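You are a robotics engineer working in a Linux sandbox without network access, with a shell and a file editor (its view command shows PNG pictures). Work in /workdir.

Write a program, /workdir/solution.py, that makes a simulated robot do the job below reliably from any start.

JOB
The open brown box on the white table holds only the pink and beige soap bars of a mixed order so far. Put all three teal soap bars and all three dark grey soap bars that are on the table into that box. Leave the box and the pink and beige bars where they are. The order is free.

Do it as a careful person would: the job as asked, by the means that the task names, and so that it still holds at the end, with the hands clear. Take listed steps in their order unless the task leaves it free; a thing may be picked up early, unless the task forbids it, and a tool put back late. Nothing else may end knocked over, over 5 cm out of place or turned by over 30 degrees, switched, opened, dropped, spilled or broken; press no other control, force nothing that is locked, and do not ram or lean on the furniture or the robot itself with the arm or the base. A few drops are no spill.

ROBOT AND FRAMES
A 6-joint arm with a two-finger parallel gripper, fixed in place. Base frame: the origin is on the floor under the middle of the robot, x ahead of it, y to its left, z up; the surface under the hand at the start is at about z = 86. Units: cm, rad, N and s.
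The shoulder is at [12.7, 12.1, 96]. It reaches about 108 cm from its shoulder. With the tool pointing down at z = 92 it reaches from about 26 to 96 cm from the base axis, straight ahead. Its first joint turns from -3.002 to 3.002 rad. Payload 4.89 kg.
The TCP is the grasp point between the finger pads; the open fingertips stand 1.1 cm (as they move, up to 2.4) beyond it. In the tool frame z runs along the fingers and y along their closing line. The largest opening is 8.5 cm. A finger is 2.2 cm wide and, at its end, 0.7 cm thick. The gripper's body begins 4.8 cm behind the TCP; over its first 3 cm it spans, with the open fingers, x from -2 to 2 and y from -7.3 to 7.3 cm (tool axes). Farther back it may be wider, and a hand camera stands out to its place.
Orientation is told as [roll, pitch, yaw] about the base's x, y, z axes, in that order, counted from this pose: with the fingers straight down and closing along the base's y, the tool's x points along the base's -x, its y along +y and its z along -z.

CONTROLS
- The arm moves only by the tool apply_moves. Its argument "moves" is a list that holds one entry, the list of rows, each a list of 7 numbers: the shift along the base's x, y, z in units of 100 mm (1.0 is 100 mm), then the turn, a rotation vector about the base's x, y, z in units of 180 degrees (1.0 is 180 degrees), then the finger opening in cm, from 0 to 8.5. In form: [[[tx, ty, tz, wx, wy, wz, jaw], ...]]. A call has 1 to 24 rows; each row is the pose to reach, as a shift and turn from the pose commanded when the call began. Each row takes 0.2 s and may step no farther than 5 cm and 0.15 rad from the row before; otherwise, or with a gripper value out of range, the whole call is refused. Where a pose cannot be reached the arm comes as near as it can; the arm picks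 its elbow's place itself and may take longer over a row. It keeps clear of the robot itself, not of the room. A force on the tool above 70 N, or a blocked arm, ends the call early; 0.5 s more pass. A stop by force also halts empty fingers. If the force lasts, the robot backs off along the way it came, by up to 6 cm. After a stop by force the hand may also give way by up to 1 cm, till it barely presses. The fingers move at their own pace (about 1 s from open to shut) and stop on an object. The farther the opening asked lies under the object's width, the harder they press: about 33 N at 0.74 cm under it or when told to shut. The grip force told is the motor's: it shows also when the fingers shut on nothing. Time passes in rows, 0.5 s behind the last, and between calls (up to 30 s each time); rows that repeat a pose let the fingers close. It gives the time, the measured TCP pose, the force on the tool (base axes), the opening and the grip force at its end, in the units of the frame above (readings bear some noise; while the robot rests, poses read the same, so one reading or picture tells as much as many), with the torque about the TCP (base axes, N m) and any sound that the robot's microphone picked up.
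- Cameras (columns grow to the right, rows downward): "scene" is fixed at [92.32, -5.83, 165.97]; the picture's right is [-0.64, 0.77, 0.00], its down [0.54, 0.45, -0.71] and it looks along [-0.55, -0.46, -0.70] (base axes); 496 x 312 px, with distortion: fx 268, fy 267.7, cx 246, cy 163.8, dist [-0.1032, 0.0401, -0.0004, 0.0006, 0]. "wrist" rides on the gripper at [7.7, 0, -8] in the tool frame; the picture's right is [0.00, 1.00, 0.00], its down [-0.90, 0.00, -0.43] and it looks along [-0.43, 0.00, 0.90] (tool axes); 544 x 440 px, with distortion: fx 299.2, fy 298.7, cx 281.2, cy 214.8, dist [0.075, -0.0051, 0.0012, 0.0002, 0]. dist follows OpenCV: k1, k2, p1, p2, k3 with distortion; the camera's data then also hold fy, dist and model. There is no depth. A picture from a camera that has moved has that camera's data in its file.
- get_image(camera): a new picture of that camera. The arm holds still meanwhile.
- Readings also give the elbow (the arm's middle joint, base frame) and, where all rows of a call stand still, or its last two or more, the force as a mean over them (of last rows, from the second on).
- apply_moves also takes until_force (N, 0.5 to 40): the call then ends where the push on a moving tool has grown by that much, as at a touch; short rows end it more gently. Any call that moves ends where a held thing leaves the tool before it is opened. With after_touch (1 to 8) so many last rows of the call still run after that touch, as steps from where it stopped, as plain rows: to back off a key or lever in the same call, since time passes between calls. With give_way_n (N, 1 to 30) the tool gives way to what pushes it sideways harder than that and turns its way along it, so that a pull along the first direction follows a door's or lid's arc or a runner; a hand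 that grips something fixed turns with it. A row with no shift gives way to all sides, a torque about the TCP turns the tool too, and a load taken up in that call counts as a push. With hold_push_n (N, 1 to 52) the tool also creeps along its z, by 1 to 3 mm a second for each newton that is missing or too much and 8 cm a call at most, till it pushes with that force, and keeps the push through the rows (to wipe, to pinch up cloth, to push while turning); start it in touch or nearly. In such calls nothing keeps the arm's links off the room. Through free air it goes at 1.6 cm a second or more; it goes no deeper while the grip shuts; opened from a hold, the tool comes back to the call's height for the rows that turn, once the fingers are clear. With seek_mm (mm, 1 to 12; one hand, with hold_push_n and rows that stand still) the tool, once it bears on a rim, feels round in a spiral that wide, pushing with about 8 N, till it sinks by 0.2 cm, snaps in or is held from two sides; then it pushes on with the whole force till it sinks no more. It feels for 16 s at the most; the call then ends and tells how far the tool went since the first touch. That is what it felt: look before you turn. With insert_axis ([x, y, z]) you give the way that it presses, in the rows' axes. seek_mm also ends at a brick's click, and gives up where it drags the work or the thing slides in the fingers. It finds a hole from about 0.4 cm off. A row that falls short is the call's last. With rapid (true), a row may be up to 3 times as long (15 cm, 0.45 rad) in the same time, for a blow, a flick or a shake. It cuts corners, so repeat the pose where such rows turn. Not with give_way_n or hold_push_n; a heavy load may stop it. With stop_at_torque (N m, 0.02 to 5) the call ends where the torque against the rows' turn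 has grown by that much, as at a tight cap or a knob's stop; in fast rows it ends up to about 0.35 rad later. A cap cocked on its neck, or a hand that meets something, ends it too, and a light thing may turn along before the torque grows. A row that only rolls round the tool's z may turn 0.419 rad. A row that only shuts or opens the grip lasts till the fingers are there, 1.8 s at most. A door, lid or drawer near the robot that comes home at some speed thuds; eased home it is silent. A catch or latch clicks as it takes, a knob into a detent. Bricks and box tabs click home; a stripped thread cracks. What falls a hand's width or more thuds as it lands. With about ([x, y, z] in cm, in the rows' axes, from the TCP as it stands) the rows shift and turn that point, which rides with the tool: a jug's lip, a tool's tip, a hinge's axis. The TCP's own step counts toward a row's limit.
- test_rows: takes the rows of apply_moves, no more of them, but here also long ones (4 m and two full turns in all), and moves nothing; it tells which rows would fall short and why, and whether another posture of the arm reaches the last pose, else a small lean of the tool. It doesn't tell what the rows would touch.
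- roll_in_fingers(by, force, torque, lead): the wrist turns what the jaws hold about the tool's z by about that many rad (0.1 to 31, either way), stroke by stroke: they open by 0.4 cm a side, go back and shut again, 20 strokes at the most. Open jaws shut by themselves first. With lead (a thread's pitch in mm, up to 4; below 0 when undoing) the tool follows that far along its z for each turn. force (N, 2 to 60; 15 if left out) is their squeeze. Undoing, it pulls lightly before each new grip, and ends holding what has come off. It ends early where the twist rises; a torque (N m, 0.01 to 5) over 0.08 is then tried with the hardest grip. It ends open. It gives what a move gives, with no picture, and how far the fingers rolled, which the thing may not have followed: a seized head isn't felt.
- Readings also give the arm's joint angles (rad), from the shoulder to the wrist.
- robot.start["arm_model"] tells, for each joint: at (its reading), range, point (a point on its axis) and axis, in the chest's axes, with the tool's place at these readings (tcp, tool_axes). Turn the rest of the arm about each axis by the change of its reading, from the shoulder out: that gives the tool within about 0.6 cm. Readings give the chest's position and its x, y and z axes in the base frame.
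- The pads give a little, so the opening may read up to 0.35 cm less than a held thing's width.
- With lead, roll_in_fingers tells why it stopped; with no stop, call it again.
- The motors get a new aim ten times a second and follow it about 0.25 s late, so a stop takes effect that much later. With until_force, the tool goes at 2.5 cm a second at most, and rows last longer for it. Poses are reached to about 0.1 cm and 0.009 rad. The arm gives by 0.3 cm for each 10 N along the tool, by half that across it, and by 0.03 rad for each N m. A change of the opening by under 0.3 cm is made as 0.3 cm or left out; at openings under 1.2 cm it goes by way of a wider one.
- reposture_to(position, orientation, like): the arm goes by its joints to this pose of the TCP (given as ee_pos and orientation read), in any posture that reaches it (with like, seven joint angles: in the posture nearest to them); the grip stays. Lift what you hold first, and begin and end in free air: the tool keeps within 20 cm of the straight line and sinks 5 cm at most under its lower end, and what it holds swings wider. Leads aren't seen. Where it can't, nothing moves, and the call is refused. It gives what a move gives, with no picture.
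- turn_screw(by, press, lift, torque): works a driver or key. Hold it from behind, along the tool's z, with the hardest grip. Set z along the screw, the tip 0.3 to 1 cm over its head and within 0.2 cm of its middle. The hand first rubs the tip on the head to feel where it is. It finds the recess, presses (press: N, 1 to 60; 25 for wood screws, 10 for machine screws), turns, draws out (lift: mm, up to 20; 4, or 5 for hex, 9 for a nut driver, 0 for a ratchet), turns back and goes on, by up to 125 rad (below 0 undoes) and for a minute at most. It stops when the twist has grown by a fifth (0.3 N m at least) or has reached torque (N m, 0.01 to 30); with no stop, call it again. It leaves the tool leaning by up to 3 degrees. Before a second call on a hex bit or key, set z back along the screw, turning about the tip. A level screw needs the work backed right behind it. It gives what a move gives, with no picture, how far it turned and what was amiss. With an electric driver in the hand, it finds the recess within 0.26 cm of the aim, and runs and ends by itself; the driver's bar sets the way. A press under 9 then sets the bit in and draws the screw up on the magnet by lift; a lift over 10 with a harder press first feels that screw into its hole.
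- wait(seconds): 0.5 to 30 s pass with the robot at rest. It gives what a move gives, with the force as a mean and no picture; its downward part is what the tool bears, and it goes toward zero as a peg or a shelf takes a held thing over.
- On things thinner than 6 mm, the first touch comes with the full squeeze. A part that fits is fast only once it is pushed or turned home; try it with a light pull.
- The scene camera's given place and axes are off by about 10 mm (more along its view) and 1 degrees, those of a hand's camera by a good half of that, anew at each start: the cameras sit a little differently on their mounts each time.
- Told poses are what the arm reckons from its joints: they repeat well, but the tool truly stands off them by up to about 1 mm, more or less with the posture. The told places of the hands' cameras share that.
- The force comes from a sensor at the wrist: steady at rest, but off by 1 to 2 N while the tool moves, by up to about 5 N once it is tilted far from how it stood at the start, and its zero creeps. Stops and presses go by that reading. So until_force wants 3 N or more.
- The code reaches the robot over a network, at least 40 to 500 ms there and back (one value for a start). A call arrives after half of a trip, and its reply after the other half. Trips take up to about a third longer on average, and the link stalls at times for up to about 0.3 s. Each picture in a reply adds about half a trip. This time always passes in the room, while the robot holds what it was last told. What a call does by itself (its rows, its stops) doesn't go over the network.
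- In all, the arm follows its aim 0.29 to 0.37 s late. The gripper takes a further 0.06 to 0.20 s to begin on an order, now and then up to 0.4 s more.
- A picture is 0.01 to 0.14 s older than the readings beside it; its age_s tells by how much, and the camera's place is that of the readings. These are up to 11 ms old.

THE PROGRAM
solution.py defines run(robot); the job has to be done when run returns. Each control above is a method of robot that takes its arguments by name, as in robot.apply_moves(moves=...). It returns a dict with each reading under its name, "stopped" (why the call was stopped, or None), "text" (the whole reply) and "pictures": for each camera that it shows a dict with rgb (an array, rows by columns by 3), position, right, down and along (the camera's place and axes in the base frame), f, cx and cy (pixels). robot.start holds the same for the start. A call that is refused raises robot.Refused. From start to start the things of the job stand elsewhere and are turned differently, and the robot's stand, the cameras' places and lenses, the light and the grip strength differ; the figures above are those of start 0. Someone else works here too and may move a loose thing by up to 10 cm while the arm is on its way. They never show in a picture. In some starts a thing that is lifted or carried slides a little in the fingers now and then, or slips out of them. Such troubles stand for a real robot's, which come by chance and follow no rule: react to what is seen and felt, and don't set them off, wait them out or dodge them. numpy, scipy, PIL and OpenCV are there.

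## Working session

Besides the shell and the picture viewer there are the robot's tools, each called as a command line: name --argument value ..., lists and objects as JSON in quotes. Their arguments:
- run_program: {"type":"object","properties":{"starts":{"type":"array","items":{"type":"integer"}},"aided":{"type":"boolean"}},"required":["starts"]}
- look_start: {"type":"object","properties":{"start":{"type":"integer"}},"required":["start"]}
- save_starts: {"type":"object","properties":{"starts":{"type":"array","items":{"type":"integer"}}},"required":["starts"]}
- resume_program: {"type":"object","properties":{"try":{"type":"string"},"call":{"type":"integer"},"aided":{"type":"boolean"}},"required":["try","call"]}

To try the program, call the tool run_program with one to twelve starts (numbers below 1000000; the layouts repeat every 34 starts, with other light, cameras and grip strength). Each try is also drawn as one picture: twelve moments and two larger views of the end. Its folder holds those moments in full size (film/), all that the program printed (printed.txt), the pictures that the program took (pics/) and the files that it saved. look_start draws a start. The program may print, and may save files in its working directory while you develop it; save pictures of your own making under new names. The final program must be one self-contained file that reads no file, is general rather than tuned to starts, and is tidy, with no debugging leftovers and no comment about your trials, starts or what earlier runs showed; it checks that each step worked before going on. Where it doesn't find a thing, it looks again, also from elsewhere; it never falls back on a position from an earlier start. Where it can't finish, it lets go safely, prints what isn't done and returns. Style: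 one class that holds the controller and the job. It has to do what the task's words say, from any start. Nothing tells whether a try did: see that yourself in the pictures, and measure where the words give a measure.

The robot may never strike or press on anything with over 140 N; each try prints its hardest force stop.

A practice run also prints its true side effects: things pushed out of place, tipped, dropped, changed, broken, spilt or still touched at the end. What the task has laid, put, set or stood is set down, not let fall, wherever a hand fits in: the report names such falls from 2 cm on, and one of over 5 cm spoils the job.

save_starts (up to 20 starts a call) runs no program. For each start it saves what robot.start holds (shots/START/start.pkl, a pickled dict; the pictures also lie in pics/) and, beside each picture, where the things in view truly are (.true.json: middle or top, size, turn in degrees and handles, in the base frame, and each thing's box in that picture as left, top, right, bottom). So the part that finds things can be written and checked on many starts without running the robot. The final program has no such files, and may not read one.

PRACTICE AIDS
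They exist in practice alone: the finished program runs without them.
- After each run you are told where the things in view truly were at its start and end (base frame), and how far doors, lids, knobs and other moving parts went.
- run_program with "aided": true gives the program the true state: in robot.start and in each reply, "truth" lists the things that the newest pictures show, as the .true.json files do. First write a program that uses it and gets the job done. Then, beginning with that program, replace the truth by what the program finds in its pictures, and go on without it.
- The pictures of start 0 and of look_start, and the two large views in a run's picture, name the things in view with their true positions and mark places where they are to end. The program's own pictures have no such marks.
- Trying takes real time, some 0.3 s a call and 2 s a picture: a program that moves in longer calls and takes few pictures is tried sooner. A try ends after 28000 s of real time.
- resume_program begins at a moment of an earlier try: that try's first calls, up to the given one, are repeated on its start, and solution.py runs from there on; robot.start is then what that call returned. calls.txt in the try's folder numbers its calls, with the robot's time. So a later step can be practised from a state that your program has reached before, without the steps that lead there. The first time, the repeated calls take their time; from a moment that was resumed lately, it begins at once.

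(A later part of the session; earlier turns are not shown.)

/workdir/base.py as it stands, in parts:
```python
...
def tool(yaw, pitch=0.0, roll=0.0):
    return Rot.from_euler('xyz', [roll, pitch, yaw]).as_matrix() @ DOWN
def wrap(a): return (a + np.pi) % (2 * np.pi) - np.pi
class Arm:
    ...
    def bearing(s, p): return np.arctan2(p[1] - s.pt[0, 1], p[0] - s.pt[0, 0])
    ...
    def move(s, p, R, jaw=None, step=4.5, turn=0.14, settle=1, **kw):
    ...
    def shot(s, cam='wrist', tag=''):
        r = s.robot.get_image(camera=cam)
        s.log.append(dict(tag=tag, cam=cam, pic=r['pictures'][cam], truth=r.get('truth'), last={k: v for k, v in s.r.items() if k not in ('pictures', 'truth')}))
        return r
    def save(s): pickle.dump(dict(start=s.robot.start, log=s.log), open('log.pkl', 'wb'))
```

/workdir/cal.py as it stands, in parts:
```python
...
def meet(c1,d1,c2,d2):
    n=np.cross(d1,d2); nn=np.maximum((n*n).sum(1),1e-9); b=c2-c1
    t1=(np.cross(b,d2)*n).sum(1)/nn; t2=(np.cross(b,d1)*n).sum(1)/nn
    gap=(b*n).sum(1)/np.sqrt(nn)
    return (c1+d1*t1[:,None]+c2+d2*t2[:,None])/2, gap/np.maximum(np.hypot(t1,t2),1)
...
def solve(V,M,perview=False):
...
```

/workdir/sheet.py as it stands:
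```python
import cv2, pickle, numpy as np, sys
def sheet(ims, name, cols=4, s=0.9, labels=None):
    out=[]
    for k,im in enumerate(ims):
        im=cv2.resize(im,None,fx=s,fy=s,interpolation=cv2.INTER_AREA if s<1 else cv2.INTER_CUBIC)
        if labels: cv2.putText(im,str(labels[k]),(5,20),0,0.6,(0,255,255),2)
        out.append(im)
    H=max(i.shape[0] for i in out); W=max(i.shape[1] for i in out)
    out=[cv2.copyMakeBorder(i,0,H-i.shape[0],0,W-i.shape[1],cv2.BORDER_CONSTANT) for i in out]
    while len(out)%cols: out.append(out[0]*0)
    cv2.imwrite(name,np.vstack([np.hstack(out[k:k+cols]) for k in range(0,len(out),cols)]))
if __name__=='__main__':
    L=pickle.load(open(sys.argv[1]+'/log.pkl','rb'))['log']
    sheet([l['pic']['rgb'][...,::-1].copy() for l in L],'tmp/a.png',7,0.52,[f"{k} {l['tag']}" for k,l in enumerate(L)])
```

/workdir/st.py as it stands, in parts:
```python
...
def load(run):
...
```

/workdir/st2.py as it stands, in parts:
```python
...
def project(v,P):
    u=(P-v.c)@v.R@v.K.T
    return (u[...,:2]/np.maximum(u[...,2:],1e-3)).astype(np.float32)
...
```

View /workdir/tmp/a.png

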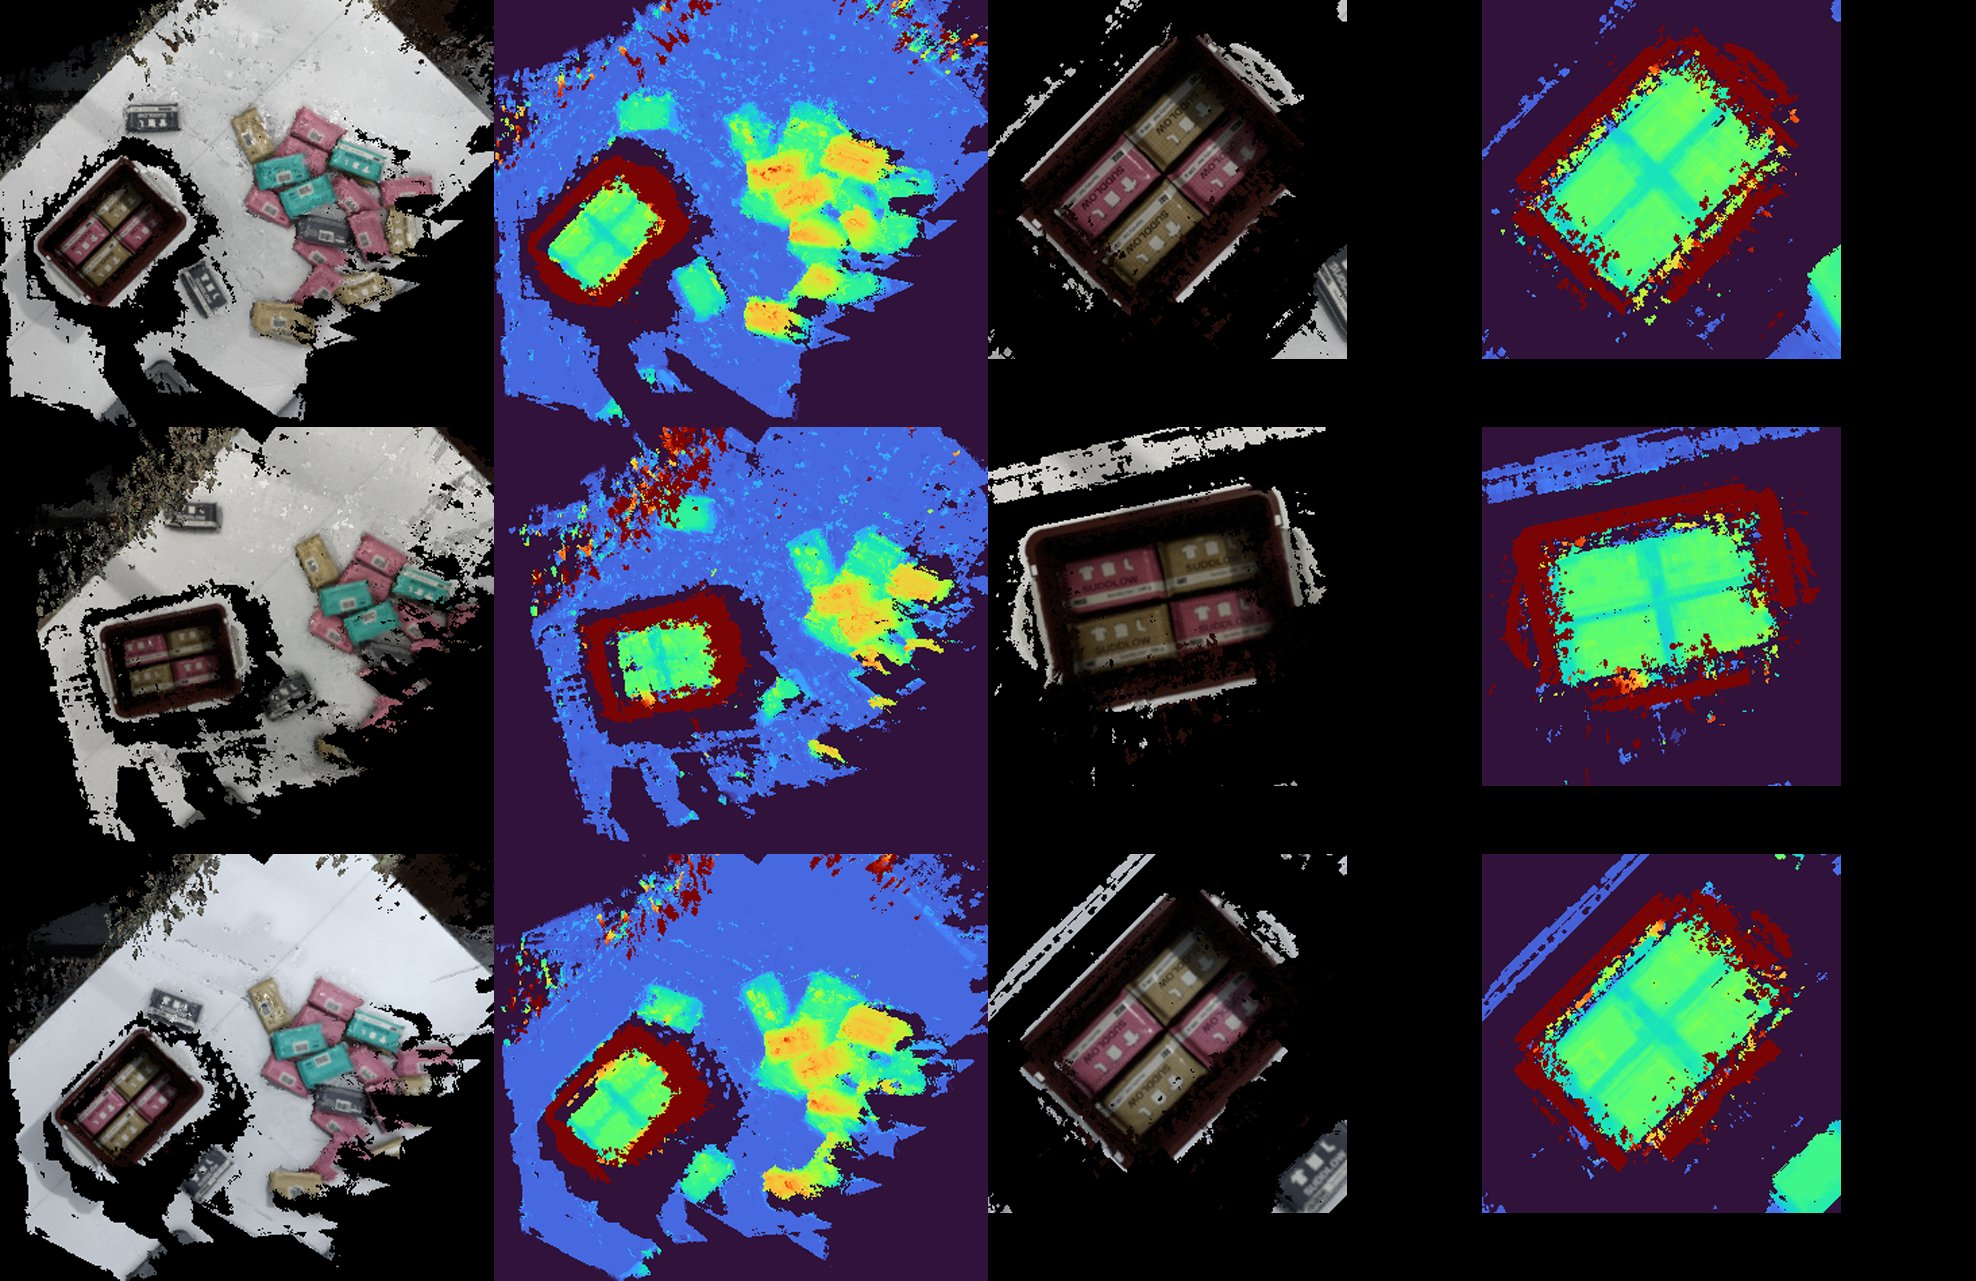

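```bash
cd /workdir; cat > t2.py <<'E'
from st2 import *
def rr(a,b,r,z,n=6):
    out=[]
    for k,(sx,sy) in enumerate(((1,1),(-1,1),(-1,-1),(1,-1))):
        t=np.linspace(0,np.pi/2,n)+k*np.pi/2
        out+=[[sx*(a-r)+r*np.cos(u),sy*(b-r)+r*np.sin(u),z] for u in t]
    return np.array(out)
A,start=load('runs/005_start3')
b=[t for t in start['truth'] if t['name']=='storage box'][0]
Rb=Rot.from_euler('z',b['yaw'],degrees=True).as_matrix(); c=np.r_[b['centre'][:2],0]
ims=[]
for i in (1,3,5,33,29,39):
    v=A[i]; im=cv2.resize((np.sqrt(v.rgb[...,::-1]/255.)*255).astype(np.uint8),None,fx=3,fy=3,interpolation=cv2.INTER_CUBIC)
    for P,col in ((rr(14.35,10.55,2,100),(0,255,0)),(rr(13.3,9.5,1.2,100),(0,255,255)),(rr(12.2,8.4,1.5,86),(255,255,0)),(rr(14.35,10.55,2,98.5),(255,0,255)),(rr(16.8,5.5,0.1,98),(0,0,255))):
        u=project(v,P@Rb.T+c)*3+1
        cv2.polylines(im,[np.round(u*8).astype(np.int32)],True,col,1,cv2.LINE_AA,3)
    ims.append(im)
sheet(ims[:4],'tmp/a.png',2,0.62); sheet(ims[4:],'tmp/b.png',2,0.62)
E
python3 t2.py
```

```text
(no output)
```

View /workdir/tmp/a.png

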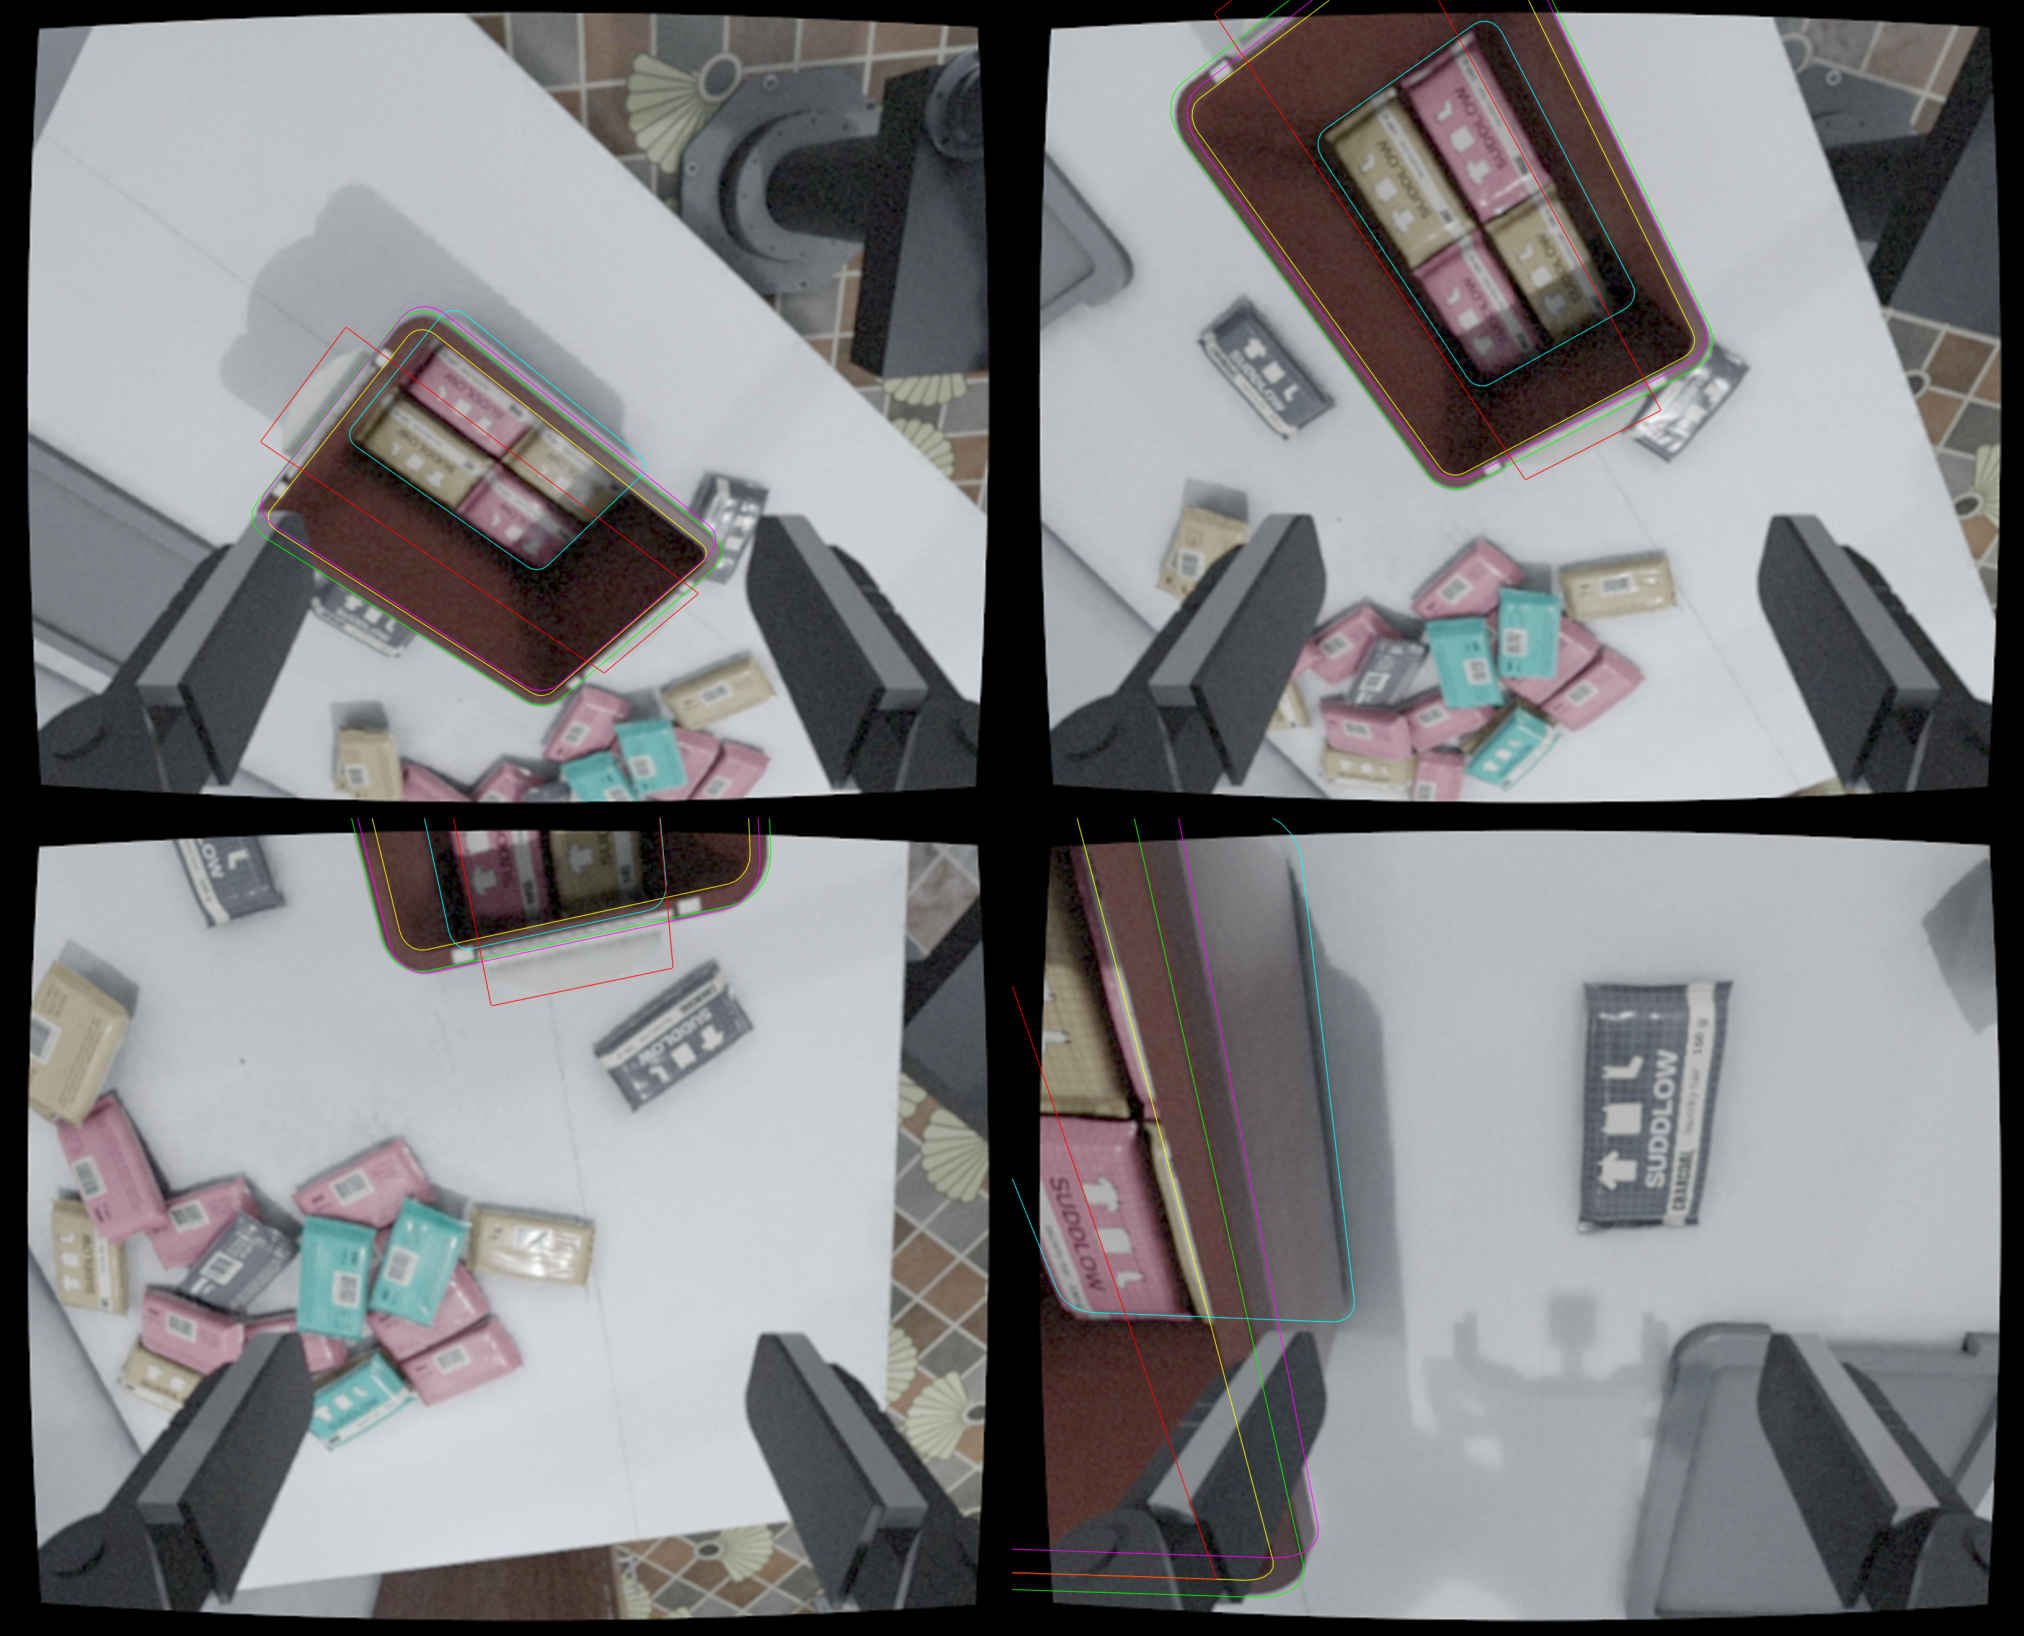

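View /workdir/tmp/b.png

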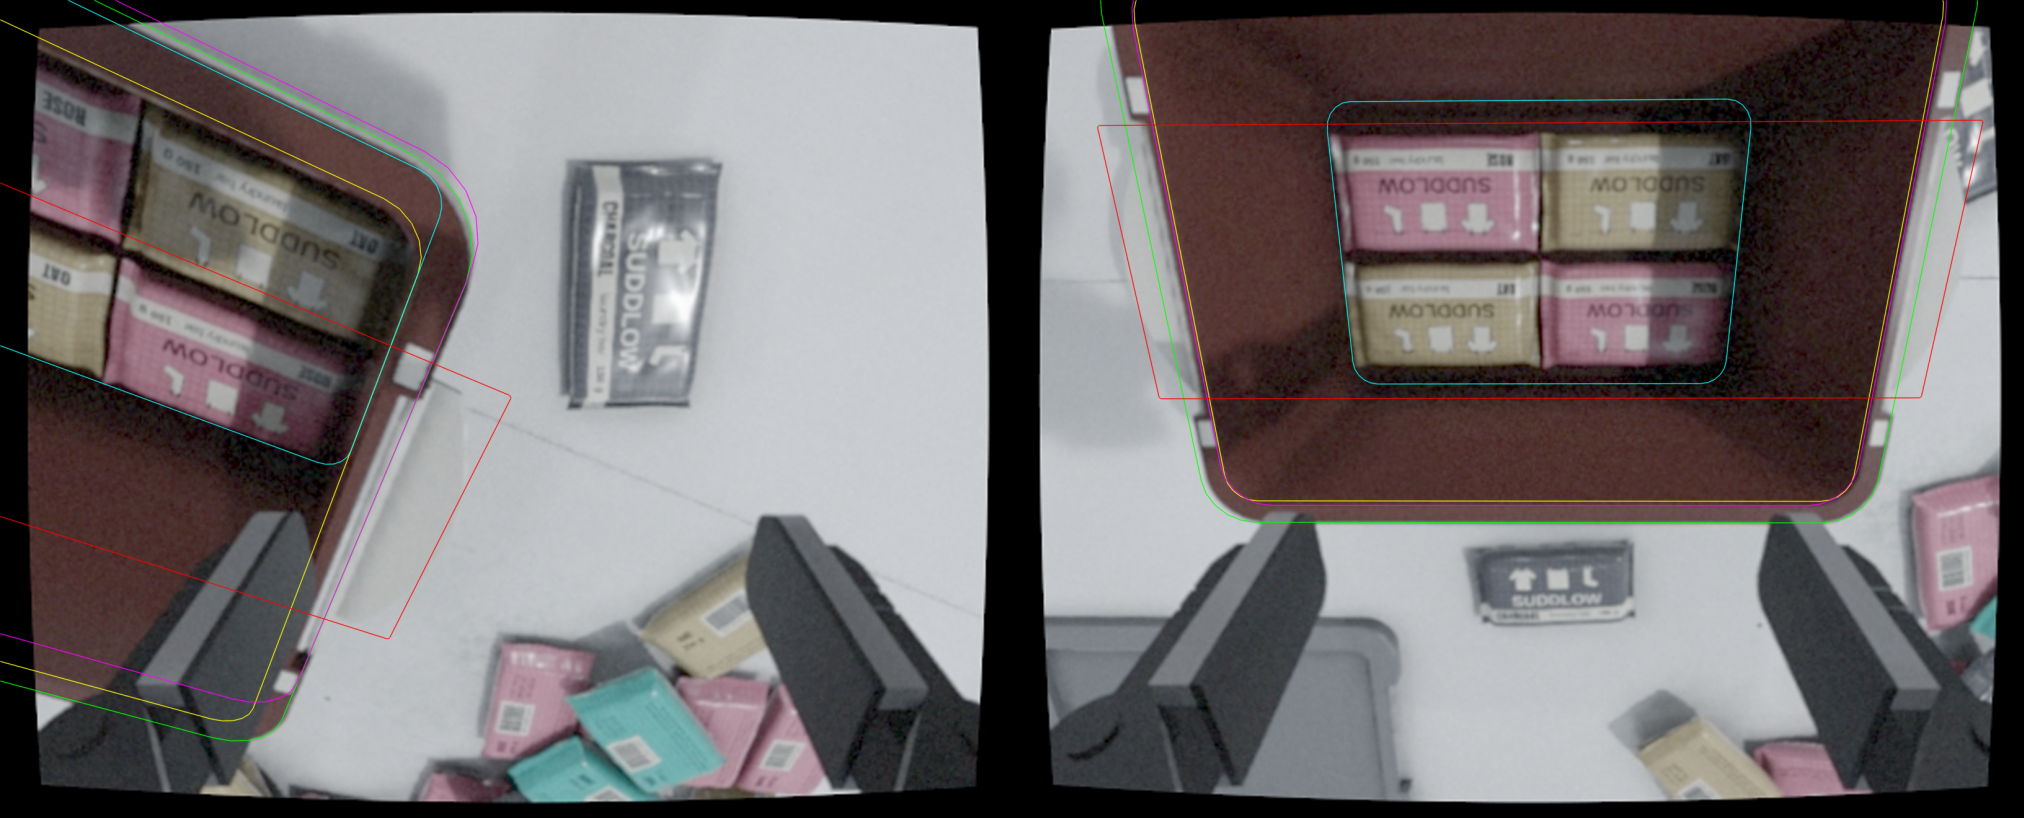

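```bash
cd /workdir; cat base.py > solution.py; cat >> solution.py <<'E'
def brief(r): return {k:v for k,v in r.items() if k not in ('text','pictures','truth','chest axes','chest position','elbow')}
def run(robot):
    a = Arm(robot)
    things = robot.start['truth']
    bars = [t for t in things if t['name'] == 'soap bar' and abs(t['centre'][2] - 87.0) < 0.11]
    t = max(bars, key=lambda t: t['centre'][1])
    p = np.array(t['centre']); b = a.bearing(p)
    y = b + wrap(2 * (np.radians(t['yaw']) - b)) / 2
    R = tool(y)
    a.move([p[0], p[1], 106], R)
    def test(q, X):
        rows = [[*((q - a.p) / 10), *(Rot.from_matrix(X @ a.R.T).as_rotvec() / np.pi), 8.5]]
        return robot.test_rows(moves=[rows])
    print(test(np.array([120., -30, 100]), R))
    print(test(np.array([40., -30, 100]), R))
    for z in (89, 106, 122):
        for r in (24, 30, 40, 50, 60, 70):
            s = ''
            for b in (-1.1, -1.3, -1.45, -1.6, -1.75, -1.9):
                q = np.array([6 + r * np.cos(b), r * np.sin(b), z])
                tx = test(q, R)['text']
                s += ' B' if 'body' in tx else ' x' if 'short by' in tx else ' .'
            print(z, r, s)
    a.move([p[0], p[1], 94], R, jaw=8.0); a.shot(tag='hover')
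    print(brief(a.move([p[0], p[1], 88.2], R, step=0.5, until_force=5))); a.shot(tag='down')
    print(brief(a.move(a.p, R, jaw=4.5))); a.shot(tag='shut')
    print(brief(a.move([p[0], p[1], 94], R))); a.shot(tag='up'); a.shot('scene')
    print(brief(a.move([p[0], p[1], 89], R, step=0.5, until_force=5)))
    print(brief(a.move([p[0], p[1], 87], R, step=0.15, until_force=4)))
    print(brief(a.move(a.p, R, jaw=7.0))); a.shot(tag='open')
    print(brief(a.move([p[0], p[1], 100], R)))
    a.save()
E
```

```text
(no output)
```

run_program --starts '[4]' --aided true

```text
start 4: the program ran to its end; ended at 28 s after 125 calls; force stops 0; side effects: none; picture: runs/006_start4/film.png
truly, at the start (base frame, cm): soap bar middle [35.4, -69.6, 87.0], turned -60.0 degrees; storage box middle [14.9, -57.3, 93.0], turned -135.0 degrees; soap bar middle [23.8, -31.4, 87.0], turned -179.0 degrees; soap bar middle [52.7, -43.4, 89.1], turned -167.0 degrees; soap bar middle [58.3, -48.9, 89.1], turned 23.0 degrees; soap bar middle [69.5, -41.1, 89.1], turned 160.0 degrees; soap bar middle [62.3, -56.8, 88.6], turned 167.0 degrees; left box-two latch middle [25.4, -46.8, 98.2], turned to 170.0 degrees (shut 0.0, open 170.0); right box-two latch middle [4.4, -67.8, 98.2], turned to 170.0 degrees (shut 0.0, open 170.0); soap bar middle [16.5, -50.7, 87.3], turned -135.0 degrees; soap bar middle [8.3, -59.0, 87.3], turned -135.0 degrees; soap bar middle [21.5, -55.6, 87.3], turned -135.0 degrees; soap bar middle [13.2, -63.9, 87.3], turned -135.0 degrees
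truly, at the end (base frame, cm): 
truly, parts that move: left box-two latch turns from 0 (shut) to 170 (open) degrees: 170 at the start, 170 to 170 on the way, 170 at the end; right box-two latch turns from 0 (shut) to 170 (open) degrees: 170 at the start, 170 to 170 on the way, 170 at the end
pos': [23.8, -31.32, 94.02], 'orientation': [-0.002, 0.0, 0.016], 'force': [0.2, 0.5, -1.2], 'ft_torque': [-0.11, 0.03, -0.02], 'width': 6.12, 'gripper_force': 23.6, 'joint angles': [-1.435, -0.262, 0.0, 2.334, 2.075, 1.571, -1.45], "joints allow a turn about the tool's z of": [4.363, -1.571]}
{'stopped': None, 'time_s': 22.6, 'ee_pos': [23.81, -31.41, 88.95], 'orientation': [-0.003, 0.0, 0.016], 'force': [0.0, -0.5, -0.6], 'ft_torque': [0.05, 0.01, 0.01], 'width': 6.12, 'gripper_force': 23.8, 'joint angles': [-1.435, -0.162, 0.0, 2.419, 2.258, 1.571, -1.45], "joints allow a turn about the tool's z of": [4.363, -1.571]}
stopped time_s: 24.7
ee_pos: [23.81, -31.46, 88.23]
orientation: [-0.002, 0.0, 0.014]
force: [0.7, -0.3, 0.6]
ft_torque: [0.01, 0.08, 0.01]
width: 6.12
gripper_force: 24.2
joint angles: [-1.435, -0.145, 0.0, 2.428, 2.286, 1.571, -1.45]
elbow: [5.9, 6.22, 138.1]
joints allow a turn about the tool's z of: [4.363, -1.571]
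chest position: [0.02, -0.0, 95.99]
chest axes: [[1.0, 0.0, 0.0], [0.0, 1.0, 0.0], [0.0, 0.0, 1.0]]
stopped in row 8: the force on the tool changed by as much as was asked; the commanded pose now lies on the row's line, as far along as the tool got
{'stopped': "stopped in row 8: the force on the tool changed by as much as was asked; the commanded pose now lies on the row's line, as far along as the tool got", 'time_s': 24.7, 'ee_pos': [23.81, -31.46, 88.23], 'orientation': [-0.002, 0.0, 0.014], 'force': [0.7, -0.3, 0.6], 'ft_torque': [0.01, 0.08, 0.01], 'width': 6.12, 'gripper_force': 24.2, 'joint angles': [-1.435, -0.145, 0.0, 2.428, 2.286, 1.571, -1.45], "joints allow a turn about the tool's z of": [4.363, -1.571], 'stopped in row 8': "the force on the tool changed by as much as was asked; the commanded pose now lies on the row's line, as far along as the tool got"}
{'stopped': None, 'time_s': 25.8, 'ee_pos': [23.81, -31.49, 88.24], 'orientation': [0.004, -0.002, 0.023], 'force': [0.2, 0.8, 0.6], 'ft_torque': [-0.14, 0.04, 0.01], 'width': 7.04, 'gripper_force': 0.1, 'joint angles': [-1.436, -0.143, 0.0, 2.424, 2.279, 1.569, -1.459], "joints allow a turn about the tool's z of": [4.363, -1.571]}
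{'stopped': None, 'time_s': 27.5, 'ee_pos': [23.81, -31.37, 99.97], 'orientation': [-0.002, -0.002, 0.012], 'force': [-0.1, -0.1, -0.5], 'ft_torque': [0.01, -0.01, 0.0], 'width': 7.04, 'gripper_force': 0.1, 'joint angles': [-1.436, -0.333, 0.0, 2.215, 1.883, 1.569, -1.45], "joints allow a turn about the tool's z of": [4.363, -1.571]}
```

```bash
cd /workdir; head -26 runs/006_start4/printed.txt | cut -c1-700; python3 - <<'E'
import pickle
from sheet import *
L=pickle.load(open('runs/006_start4/log.pkl','rb'))['log']
sheet([l['pic']['rgb'][...,::-1].copy() for l in L],'tmp/a.png',3,1.1,[f"{k} {l['tag']}" for k,l in enumerate(L)])
E
```

```text
{'stopped': None, 'text': 'would fall short: row 1 (row 1: joint 3 at its end (1 is at the shoulder); short by 32.5 cm and 0.0 rad; no clear posture reaches the last pose from here)', 'would fall short': 'row 1 (row 1: joint 3 at its end (1 is at the shoulder); short by 32.5 cm and 0.0 rad; no clear posture reaches the last pose from here)', 'truth': [], 'pictures': {}}
{'stopped': None, 'text': 'every row is in reach', 'every row is in reach': '', 'truth': [], 'pictures': {}}
89 24  . . . . . .
89 30  . . . B B B
89 40  . . . B B B
89 50  . . . . B B
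89 60  . . . . B B
89 70  . . . . . B
106 24  . . . . . .
106 30  . . . B B B
106 40  . . . B B B
106 50  . . . . B B
106 60  . . . . B B
106 70  . . . . B B
122 24  B B B B B B
122 30  B B B B B B
122 40  . . B B B B
122 50  . . . . B B
122 60  . . . . B B
122 70  . . . . B B
{'stopped': None, 'time_s': 16.5, 'ee_pos': [23.79, -31.38, 88.18], 'orientation': [-0.004, 0.002, 0.015], 'force': [0.4, 0.3, 0.6], 'ft_torque': [-0.05, 0.08, 0.02], 'width': 8.03, 'gripper_force': 0.1, 'joint angles': [-1.433, -0.145, 0.0, 2.431, 2.29, 1.574, -1.45], "joints allow a turn about the tool's z of": [4.363, -1.571]}
{'stopped': None, 'time_s': 17.8, 'ee_pos': [23.8, -31.42, 88.21], 'orientation': [0.002, 0.0, 0.025], 'force': [1.1, 0.4, 0.8], 'ft_torque': [-0.01, 0.18, 0.04], 'width': 6.12, 'gripper_force': 23.8, 'joint angles': [-1.435, -0.143, 0.0, 2.426, 2.281, 1.571, -1.459], "joints allow a turn about the tool's z of": [4.363, -1.571]}
{'stopped': None, 'time_s': 19.2, 'ee_pos': [23.8, -31.32, 94.02], 'orientation': [-0.002, 0.0, 0.016], 'force': [0.2, 0.5, -1.2], 'ft_torque': [-0.11, 0.03, -0.02], 'width': 6.12, 'gripper_force': 23.6, 'joint angles': [-1.435, -0.262, 0.0, 2.334, 2.075, 1.571, -1.45], "joints allow a turn about the tool's z of": [4.363, -1.571]}
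{'stopped': None, 'time_s': 22.6, 'ee_pos': [23.81, -31.41, 88.95], 'orientation': [-0.003, 0.0, 0.016], 'force': [0.0, -0.5, -0.6], 'ft_torque': [0.05, 0.01, 0.01], 'width': 6.12, 'gripper_force': 23.8, 'joint angles': [-1.435, -0.162, 0.0, 2.419, 2.258, 1.571, -1.45], "joints allow a turn about the tool's z of": [4.363, -1.571]}
stopped time_s: 24.7
ee_pos: [23.81, -31.46, 88.23]
```

View /workdir/tmp/a.png

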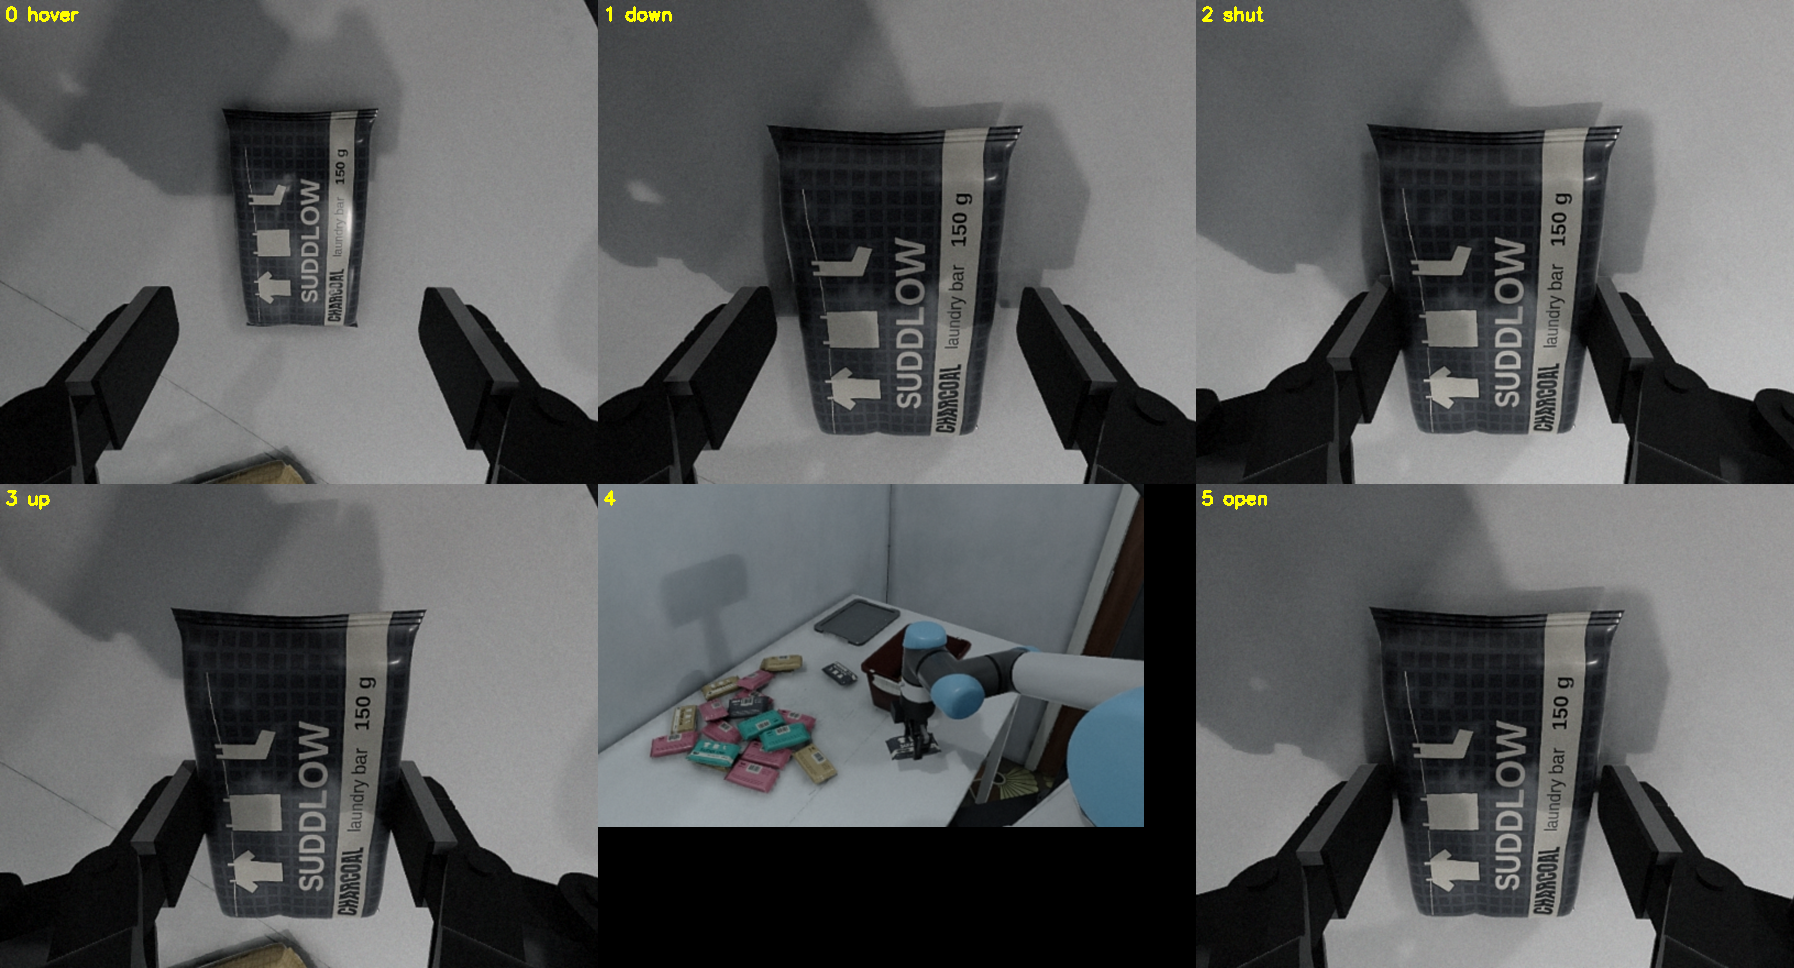

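```bash
cd /workdir; cat > packer.py <<'E'
"""Puts the teal and the dark grey soap bars from the table into the open brown box.

The hand camera surveys the table and calibrates its own mount. Each bar is then measured by
stereo from close by, gripped across its width, checked in the hand and set down by touch on
the lowest free place in the box. Lengths are in cm, angles in rad, all in the base frame.
"""
import itertools
from types import SimpleNamespace as Record

import cv2
import numpy as np
from scipy import ndimage
from scipy.optimize import least_squares, minimize
from scipy.spatial.transform import Rotation

ORDER = {"teal": 3, "dark grey": 3}
TABLE = 86.0
BAR = np.array([11.5, 6.1, 2.1])

# The box: height of the rim, and half sizes of the rim outside, the mouth and the floor inside.
RIM = TABLE + 14.0
BOX_RIM = np.array([14.25, 10.45])
BOX_MOUTH = np.array([13.2, 9.4])
BOX_FLOOR = np.array([11.9, 8.0])
STACK_OFFSET = 4.2

# The hand: its pose for zero angles, the camera's place, the open fingers in the picture.
DOWN = np.diag([-1.0, 1.0, -1.0])
CAMERA = np.array([7.7, 0.0, -8.0])
FINGERS_IN_VIEW = [
    [(0, 335), (30, 330), (100, 245), (165, 243), (175, 310), (115, 440), (0, 440)],
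    [(544, 335), (525, 330), (455, 245), (385, 243), (375, 310), (435, 440), (544, 440)],
]
OPEN, GRIP = 8.5, 4.8
TRAVEL_HEIGHT = RIM + 6.0
UP = np.array([0.0, 0.0, 1.0])


class SoapPacker:
    """Arm control, vision and the job."""

    class Setback(Exception):
        """A step did not work; the job looks again and goes on."""

    def __init__(self, robot):
        self.robot = robot
        self.state = robot.start
        self.jaw = OPEN
        model, chest = robot.start["arm_model"], np.array(robot.start["chest position"])
        self.joints = [i for i, (low, high) in enumerate(model["range"]) if high > low]
        self.home = Record(
            angles=np.array(model["at"])[self.joints], limits=np.array(model["range"])[self.joints],
            points=np.array(model["point"])[self.joints] + chest, axes=np.array(model["axis"])[self.joints],
            p=np.array(model["tcp"]) + chest, R=np.array(model["tool_axes"]).T)
        self.mount = None
        self.white = None
        self.box = None
        self.pile = None
        self.held = None
        self.on_table = []
        self.packed = dict.fromkeys(ORDER, 0)

    # ------------------------------------------------------------------ geometry

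    @staticmethod
    def turn(yaw=0.0, pitch=0.0, roll=0.0):
        return Rotation.from_euler("xyz", [roll, pitch, yaw]).as_matrix()

    @staticmethod
    def wrap(angle):
        return (angle + np.pi) % (2 * np.pi) - np.pi

    @staticmethod
    def block(x, y, z, step):
        """Points that fill a cuboid given by three ranges."""
        axes = [np.linspace(a, b, int(np.ceil(abs(b - a) / step)) + 1) for a, b in (x, y, z)]
        return np.stack(np.meshgrid(*axes), -1).reshape(-1, 3)

    @staticmethod
    def tip_reach(opening):
        """How far the fingertips stand beyond the TCP; their links swing forward as they shut."""
        return np.sqrt(5.71 ** 2 - (3.76 - (OPEN - opening) / 2) ** 2) - 3.2

    def finger_points(self, opening):
        tip, inner = self.tip_reach(opening), opening / 2
        side = np.vstack([
            self.block((-1.1, 1.1), (inner, inner + 0.7), (tip - 1.5, tip), 0.55),
            self.block((-1.1, 1.1), (inner, inner + 1.3), (tip - 3.0, tip - 1.8), 1.2),
            self.block((-2.0, 2.0), (inner, inner + 2.2), (tip - 3.3, tip - 3.3), 1.2)])
        return np.vstack([side, side * [1, -1, 1]])

    def body_points(self):
        """The hand behind the fingers: links, palm, flange, the block on its back and the camera."""
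        ring = np.array([(3.9 * np.cos(a), 4.3 * np.sin(a), z) for z in (-7, -10, -13, -16, -19)
                         for a in np.linspace(0, 2 * np.pi, 12, endpoint=False)])
        return np.vstack([
            self.block((-2, 2), (-7.3, 7.3), (-7.8, -4.0), 2.1), ring,
            self.block((-6.0, -6.0), (-2, 2), (-11.6, -6.8), 2.0),
            self.block((6.8, 9.0), (-1.5, 1.5), (-7.4, -7.4), 1.5),
            self.block((9.9, 9.9), (-1.5, 1.5), (-10.8, -9.0), 1.5)])

    def bar_points(self):
        return self.block(*[(-size / 2, size / 2) for size in BAR], 2.1)

    def box_gap(self, points, inside=False):
        """Distance of points from the box, for points that belong outside or inside its walls."""
        local = (points - self.box.p) @ self.box.R
        xy, z = np.abs(local[..., :2]), points[..., 2]

        def beyond(half, radius):
            q = xy - half + radius
            return np.linalg.norm(np.maximum(q, 0), axis=-1) + np.minimum(q.max(-1), 0) - radius

        def solid(sideways, upward):
            return np.hypot(np.maximum(sideways, 0), np.maximum(upward, 0)) + np.minimum(np.maximum(sideways, upward), 0)

        share = np.clip((z - TABLE) / (RIM - TABLE), 0, 1)[..., None]
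        wall = beyond(BOX_FLOOR + (BOX_MOUTH - BOX_FLOOR) * share, 1.5)
        if inside:
            return solid(-wall, z - RIM)
        lip = solid(beyond(BOX_RIM, 2.0), np.abs(z - RIM + 1.0) - 1.0)
        latches = solid(beyond(np.array([16.7, 5.8]), 1.0), np.abs(z - RIM + 2.0) - 2.0)
        return np.minimum(solid(wall - 0.3, z - RIM), np.minimum(lip, latches))

    # ------------------------------------------------------------------ the arm

    @property
    def p(self):
        return np.array(self.state["ee_pos"])

    @property
    def R(self):
        return Rotation.from_euler("xyz", self.state["orientation"]).as_matrix() @ DOWN

    def bearing(self, p):
        return np.arctan2(p[1] - self.home.points[0, 1], p[0] - self.home.points[0, 0])

    @staticmethod
    def lean_and_yaw(R):
        """Splits a tool orientation into a lean (rotation vector) and a yaw before it."""
        axis = np.cross(UP, -R[:, 2])
        lean = axis * np.arccos(np.clip(-R[2, 2], -1, 1)) / max(np.linalg.norm(axis), 1e-9)
        level = Rotation.from_rotvec(-lean).as_matrix() @ R @ DOWN
        return lean, np.arctan2(level[1, 0], level[0, 0])

    def forward(self, angles):
        """Tool pose, and the points and axes of the joints, at these joint angles."""
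        home, R, shift, points, axes = self.home, np.eye(3), np.zeros(3), [], []
        turns = Rotation.from_rotvec(home.axes * (angles - home.angles)[:, None]).as_matrix()
        for turn, point, axis in zip(turns, home.points, home.axes):
            points.append(R @ point + shift)
            axes.append(R @ axis)
            shift, R = shift + R @ (point - turn @ point), R @ turn
        return R @ home.p + shift, R @ home.R, np.array(points), np.array(axes)

    def inverse(self, p, R, bend=0.25):
        """Joint angles for a tool pose with the elbow still bent, or None if it is out of reach."""
        angles = self.home.angles.copy()
        angles[0] += self.wrap(self.bearing(p) - self.bearing(self.home.p))
        angles[5] = self.wrap(angles[0] - self.lean_and_yaw(R)[1])
        for _ in range(25):
            at, facing, points, axes = self.forward(angles)
            error = np.r_[(p - at) / 30, Rotation.from_matrix(R @ facing.T).as_rotvec()]
            if np.linalg.norm(error) < 1e-3:
                angles[5] = self.wrap(angles[5])
                room = np.minimum(angles - self.home.limits[:, 0], self.home.limits[:, 1] - angles)
                return angles if room.min() > 0.08 and angles[2] > bend else None
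            jacobian = np.vstack([np.cross(axes, at - points).T / 30, axes.T])
            step = jacobian.T @ np.linalg.solve(jacobian @ jacobian.T + 3e-4 * np.eye(6), error)
            angles = angles + step * min(1.0, 0.4 / np.abs(step).max())
        return None

    def within_reach(self, p, R):
        """The nearest reachable pose in free air: the tool leans outward, then draws inward."""
        bearing = self.bearing(p)
        outward = np.array([np.cos(bearing), np.sin(bearing), 0.0])
        for k in range(30):
            lean = Rotation.from_rotvec(np.cross(outward, UP) * min(0.05 * k, 0.3)).as_matrix()
            pose = p - outward * max(k - 4, 0) * 0.8, lean @ R
            if self.inverse(*pose, bend=0.35) is not None:
                return pose
        raise self.Setback("a pose is out of reach")

    def between(self, start, goal, step, eased=True):
        """Poses along a straight line; the hand turns the way round that its last joint allows."""
        (lean0, yaw0), (lean1, yaw1) = self.lean_and_yaw(start[1]), self.lean_and_yaw(goal[1])
        spin = self.wrap(yaw1 - yaw0)
        ends = [self.inverse(*pose, bend=0.0) for pose in (start, goal)]
        if ends[0] is not None and ends[1] is not None:
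            by_joints = (ends[1][0] - ends[1][5]) - (ends[0][0] - ends[0][5])
            spin = by_joints + self.wrap(spin - by_joints)
        count = max(np.linalg.norm(goal[0] - start[0]) / step, np.linalg.norm(np.r_[lean1 - lean0, spin]) / 0.125, 1)
        shares = np.linspace(0, 1, int(np.ceil(count * (1.25 if eased else 1))) + 1)[1:]
        if eased:
            shares = 0.55 * shares + 0.45 * (1 - np.cos(np.pi * shares)) / 2
        return [(start[0] + s * (goal[0] - start[0]),
                 Rotation.from_rotvec(lean0 + s * (lean1 - lean0)).as_matrix() @ self.turn(yaw0 + s * spin) @ DOWN)
                for s in shares]

    def path(self, goals, step=4.5, start=None):
        poses = [start or (self.p, self.R)]
        for goal in goals:
            poses += self.between(poses[-1], goal, step)
        return poses[1:]

    def rows(self, poses):
        p0, R0 = self.p, self.R
        return [[*map(float, np.r_[(p - p0) / 10, Rotation.from_matrix(R @ R0.T).as_rotvec() / np.pi]), float(self.jaw)]
                for p, R in poses]

    def follow(self, poses, touch=None):
        """Runs through poses. True if the last was reached, False after a touch or a row out of reach."""
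        guard = {"until_force": touch} if touch else {}
        for first in range(0, len(poses), 22):
            part = poses[first:first + 22]
            self.state = self.robot.apply_moves(moves=[self.rows(part + part[-1:])], **guard)
            if self.held is not None and not self.gripping():
                raise self.Setback("the bar has slipped out of the fingers")
            if self.state["stopped"] and not touch:
                raise self.Setback(self.state["stopped"])
            if self.state["stopped"] or "out of reach" in self.state["text"]:
                return False
        return True

    def feel_to(self, p, R, gentle=1.2):
        """A straight move that ends at a touch and slows down over its last stretch."""
        start = self.p
        distance = np.linalg.norm(p - start)
        marks = np.r_[np.arange(distance, gentle, -0.5)[1:], np.arange(min(gentle, distance), 0, -0.15)[1:], 0]
        return self.follow([(p + (start - p) * mark / max(distance, 1e-6), R) for mark in marks], touch=4.5)

    def route(self, p, R):
        """Waypoints to a pose, by way of a height that clears the box."""
        goals = []
        if self.p[2] < TRAVEL_HEIGHT - 1.5:
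            goals.append(self.within_reach(np.r_[self.p[:2], TRAVEL_HEIGHT], self.R))
        if p[2] < TRAVEL_HEIGHT - 1.5:
            goals.append(self.within_reach(np.r_[p[:2], TRAVEL_HEIGHT], R))
        return goals + [(p, R)]

    def travel(self, p, R):
        return self.follow(self.path(self.route(p, R), step=3.5 if self.held else 4.5))

    def allowed(self, poses):
        """Asks the controller whether the arm gets through these poses without meeting itself."""
        picks = np.unique(np.linspace(0, len(poses) - 1, 24).round().astype(int))
        return "would fall short" not in self.robot.test_rows(moves=[self.rows([poses[i] for i in picks])])

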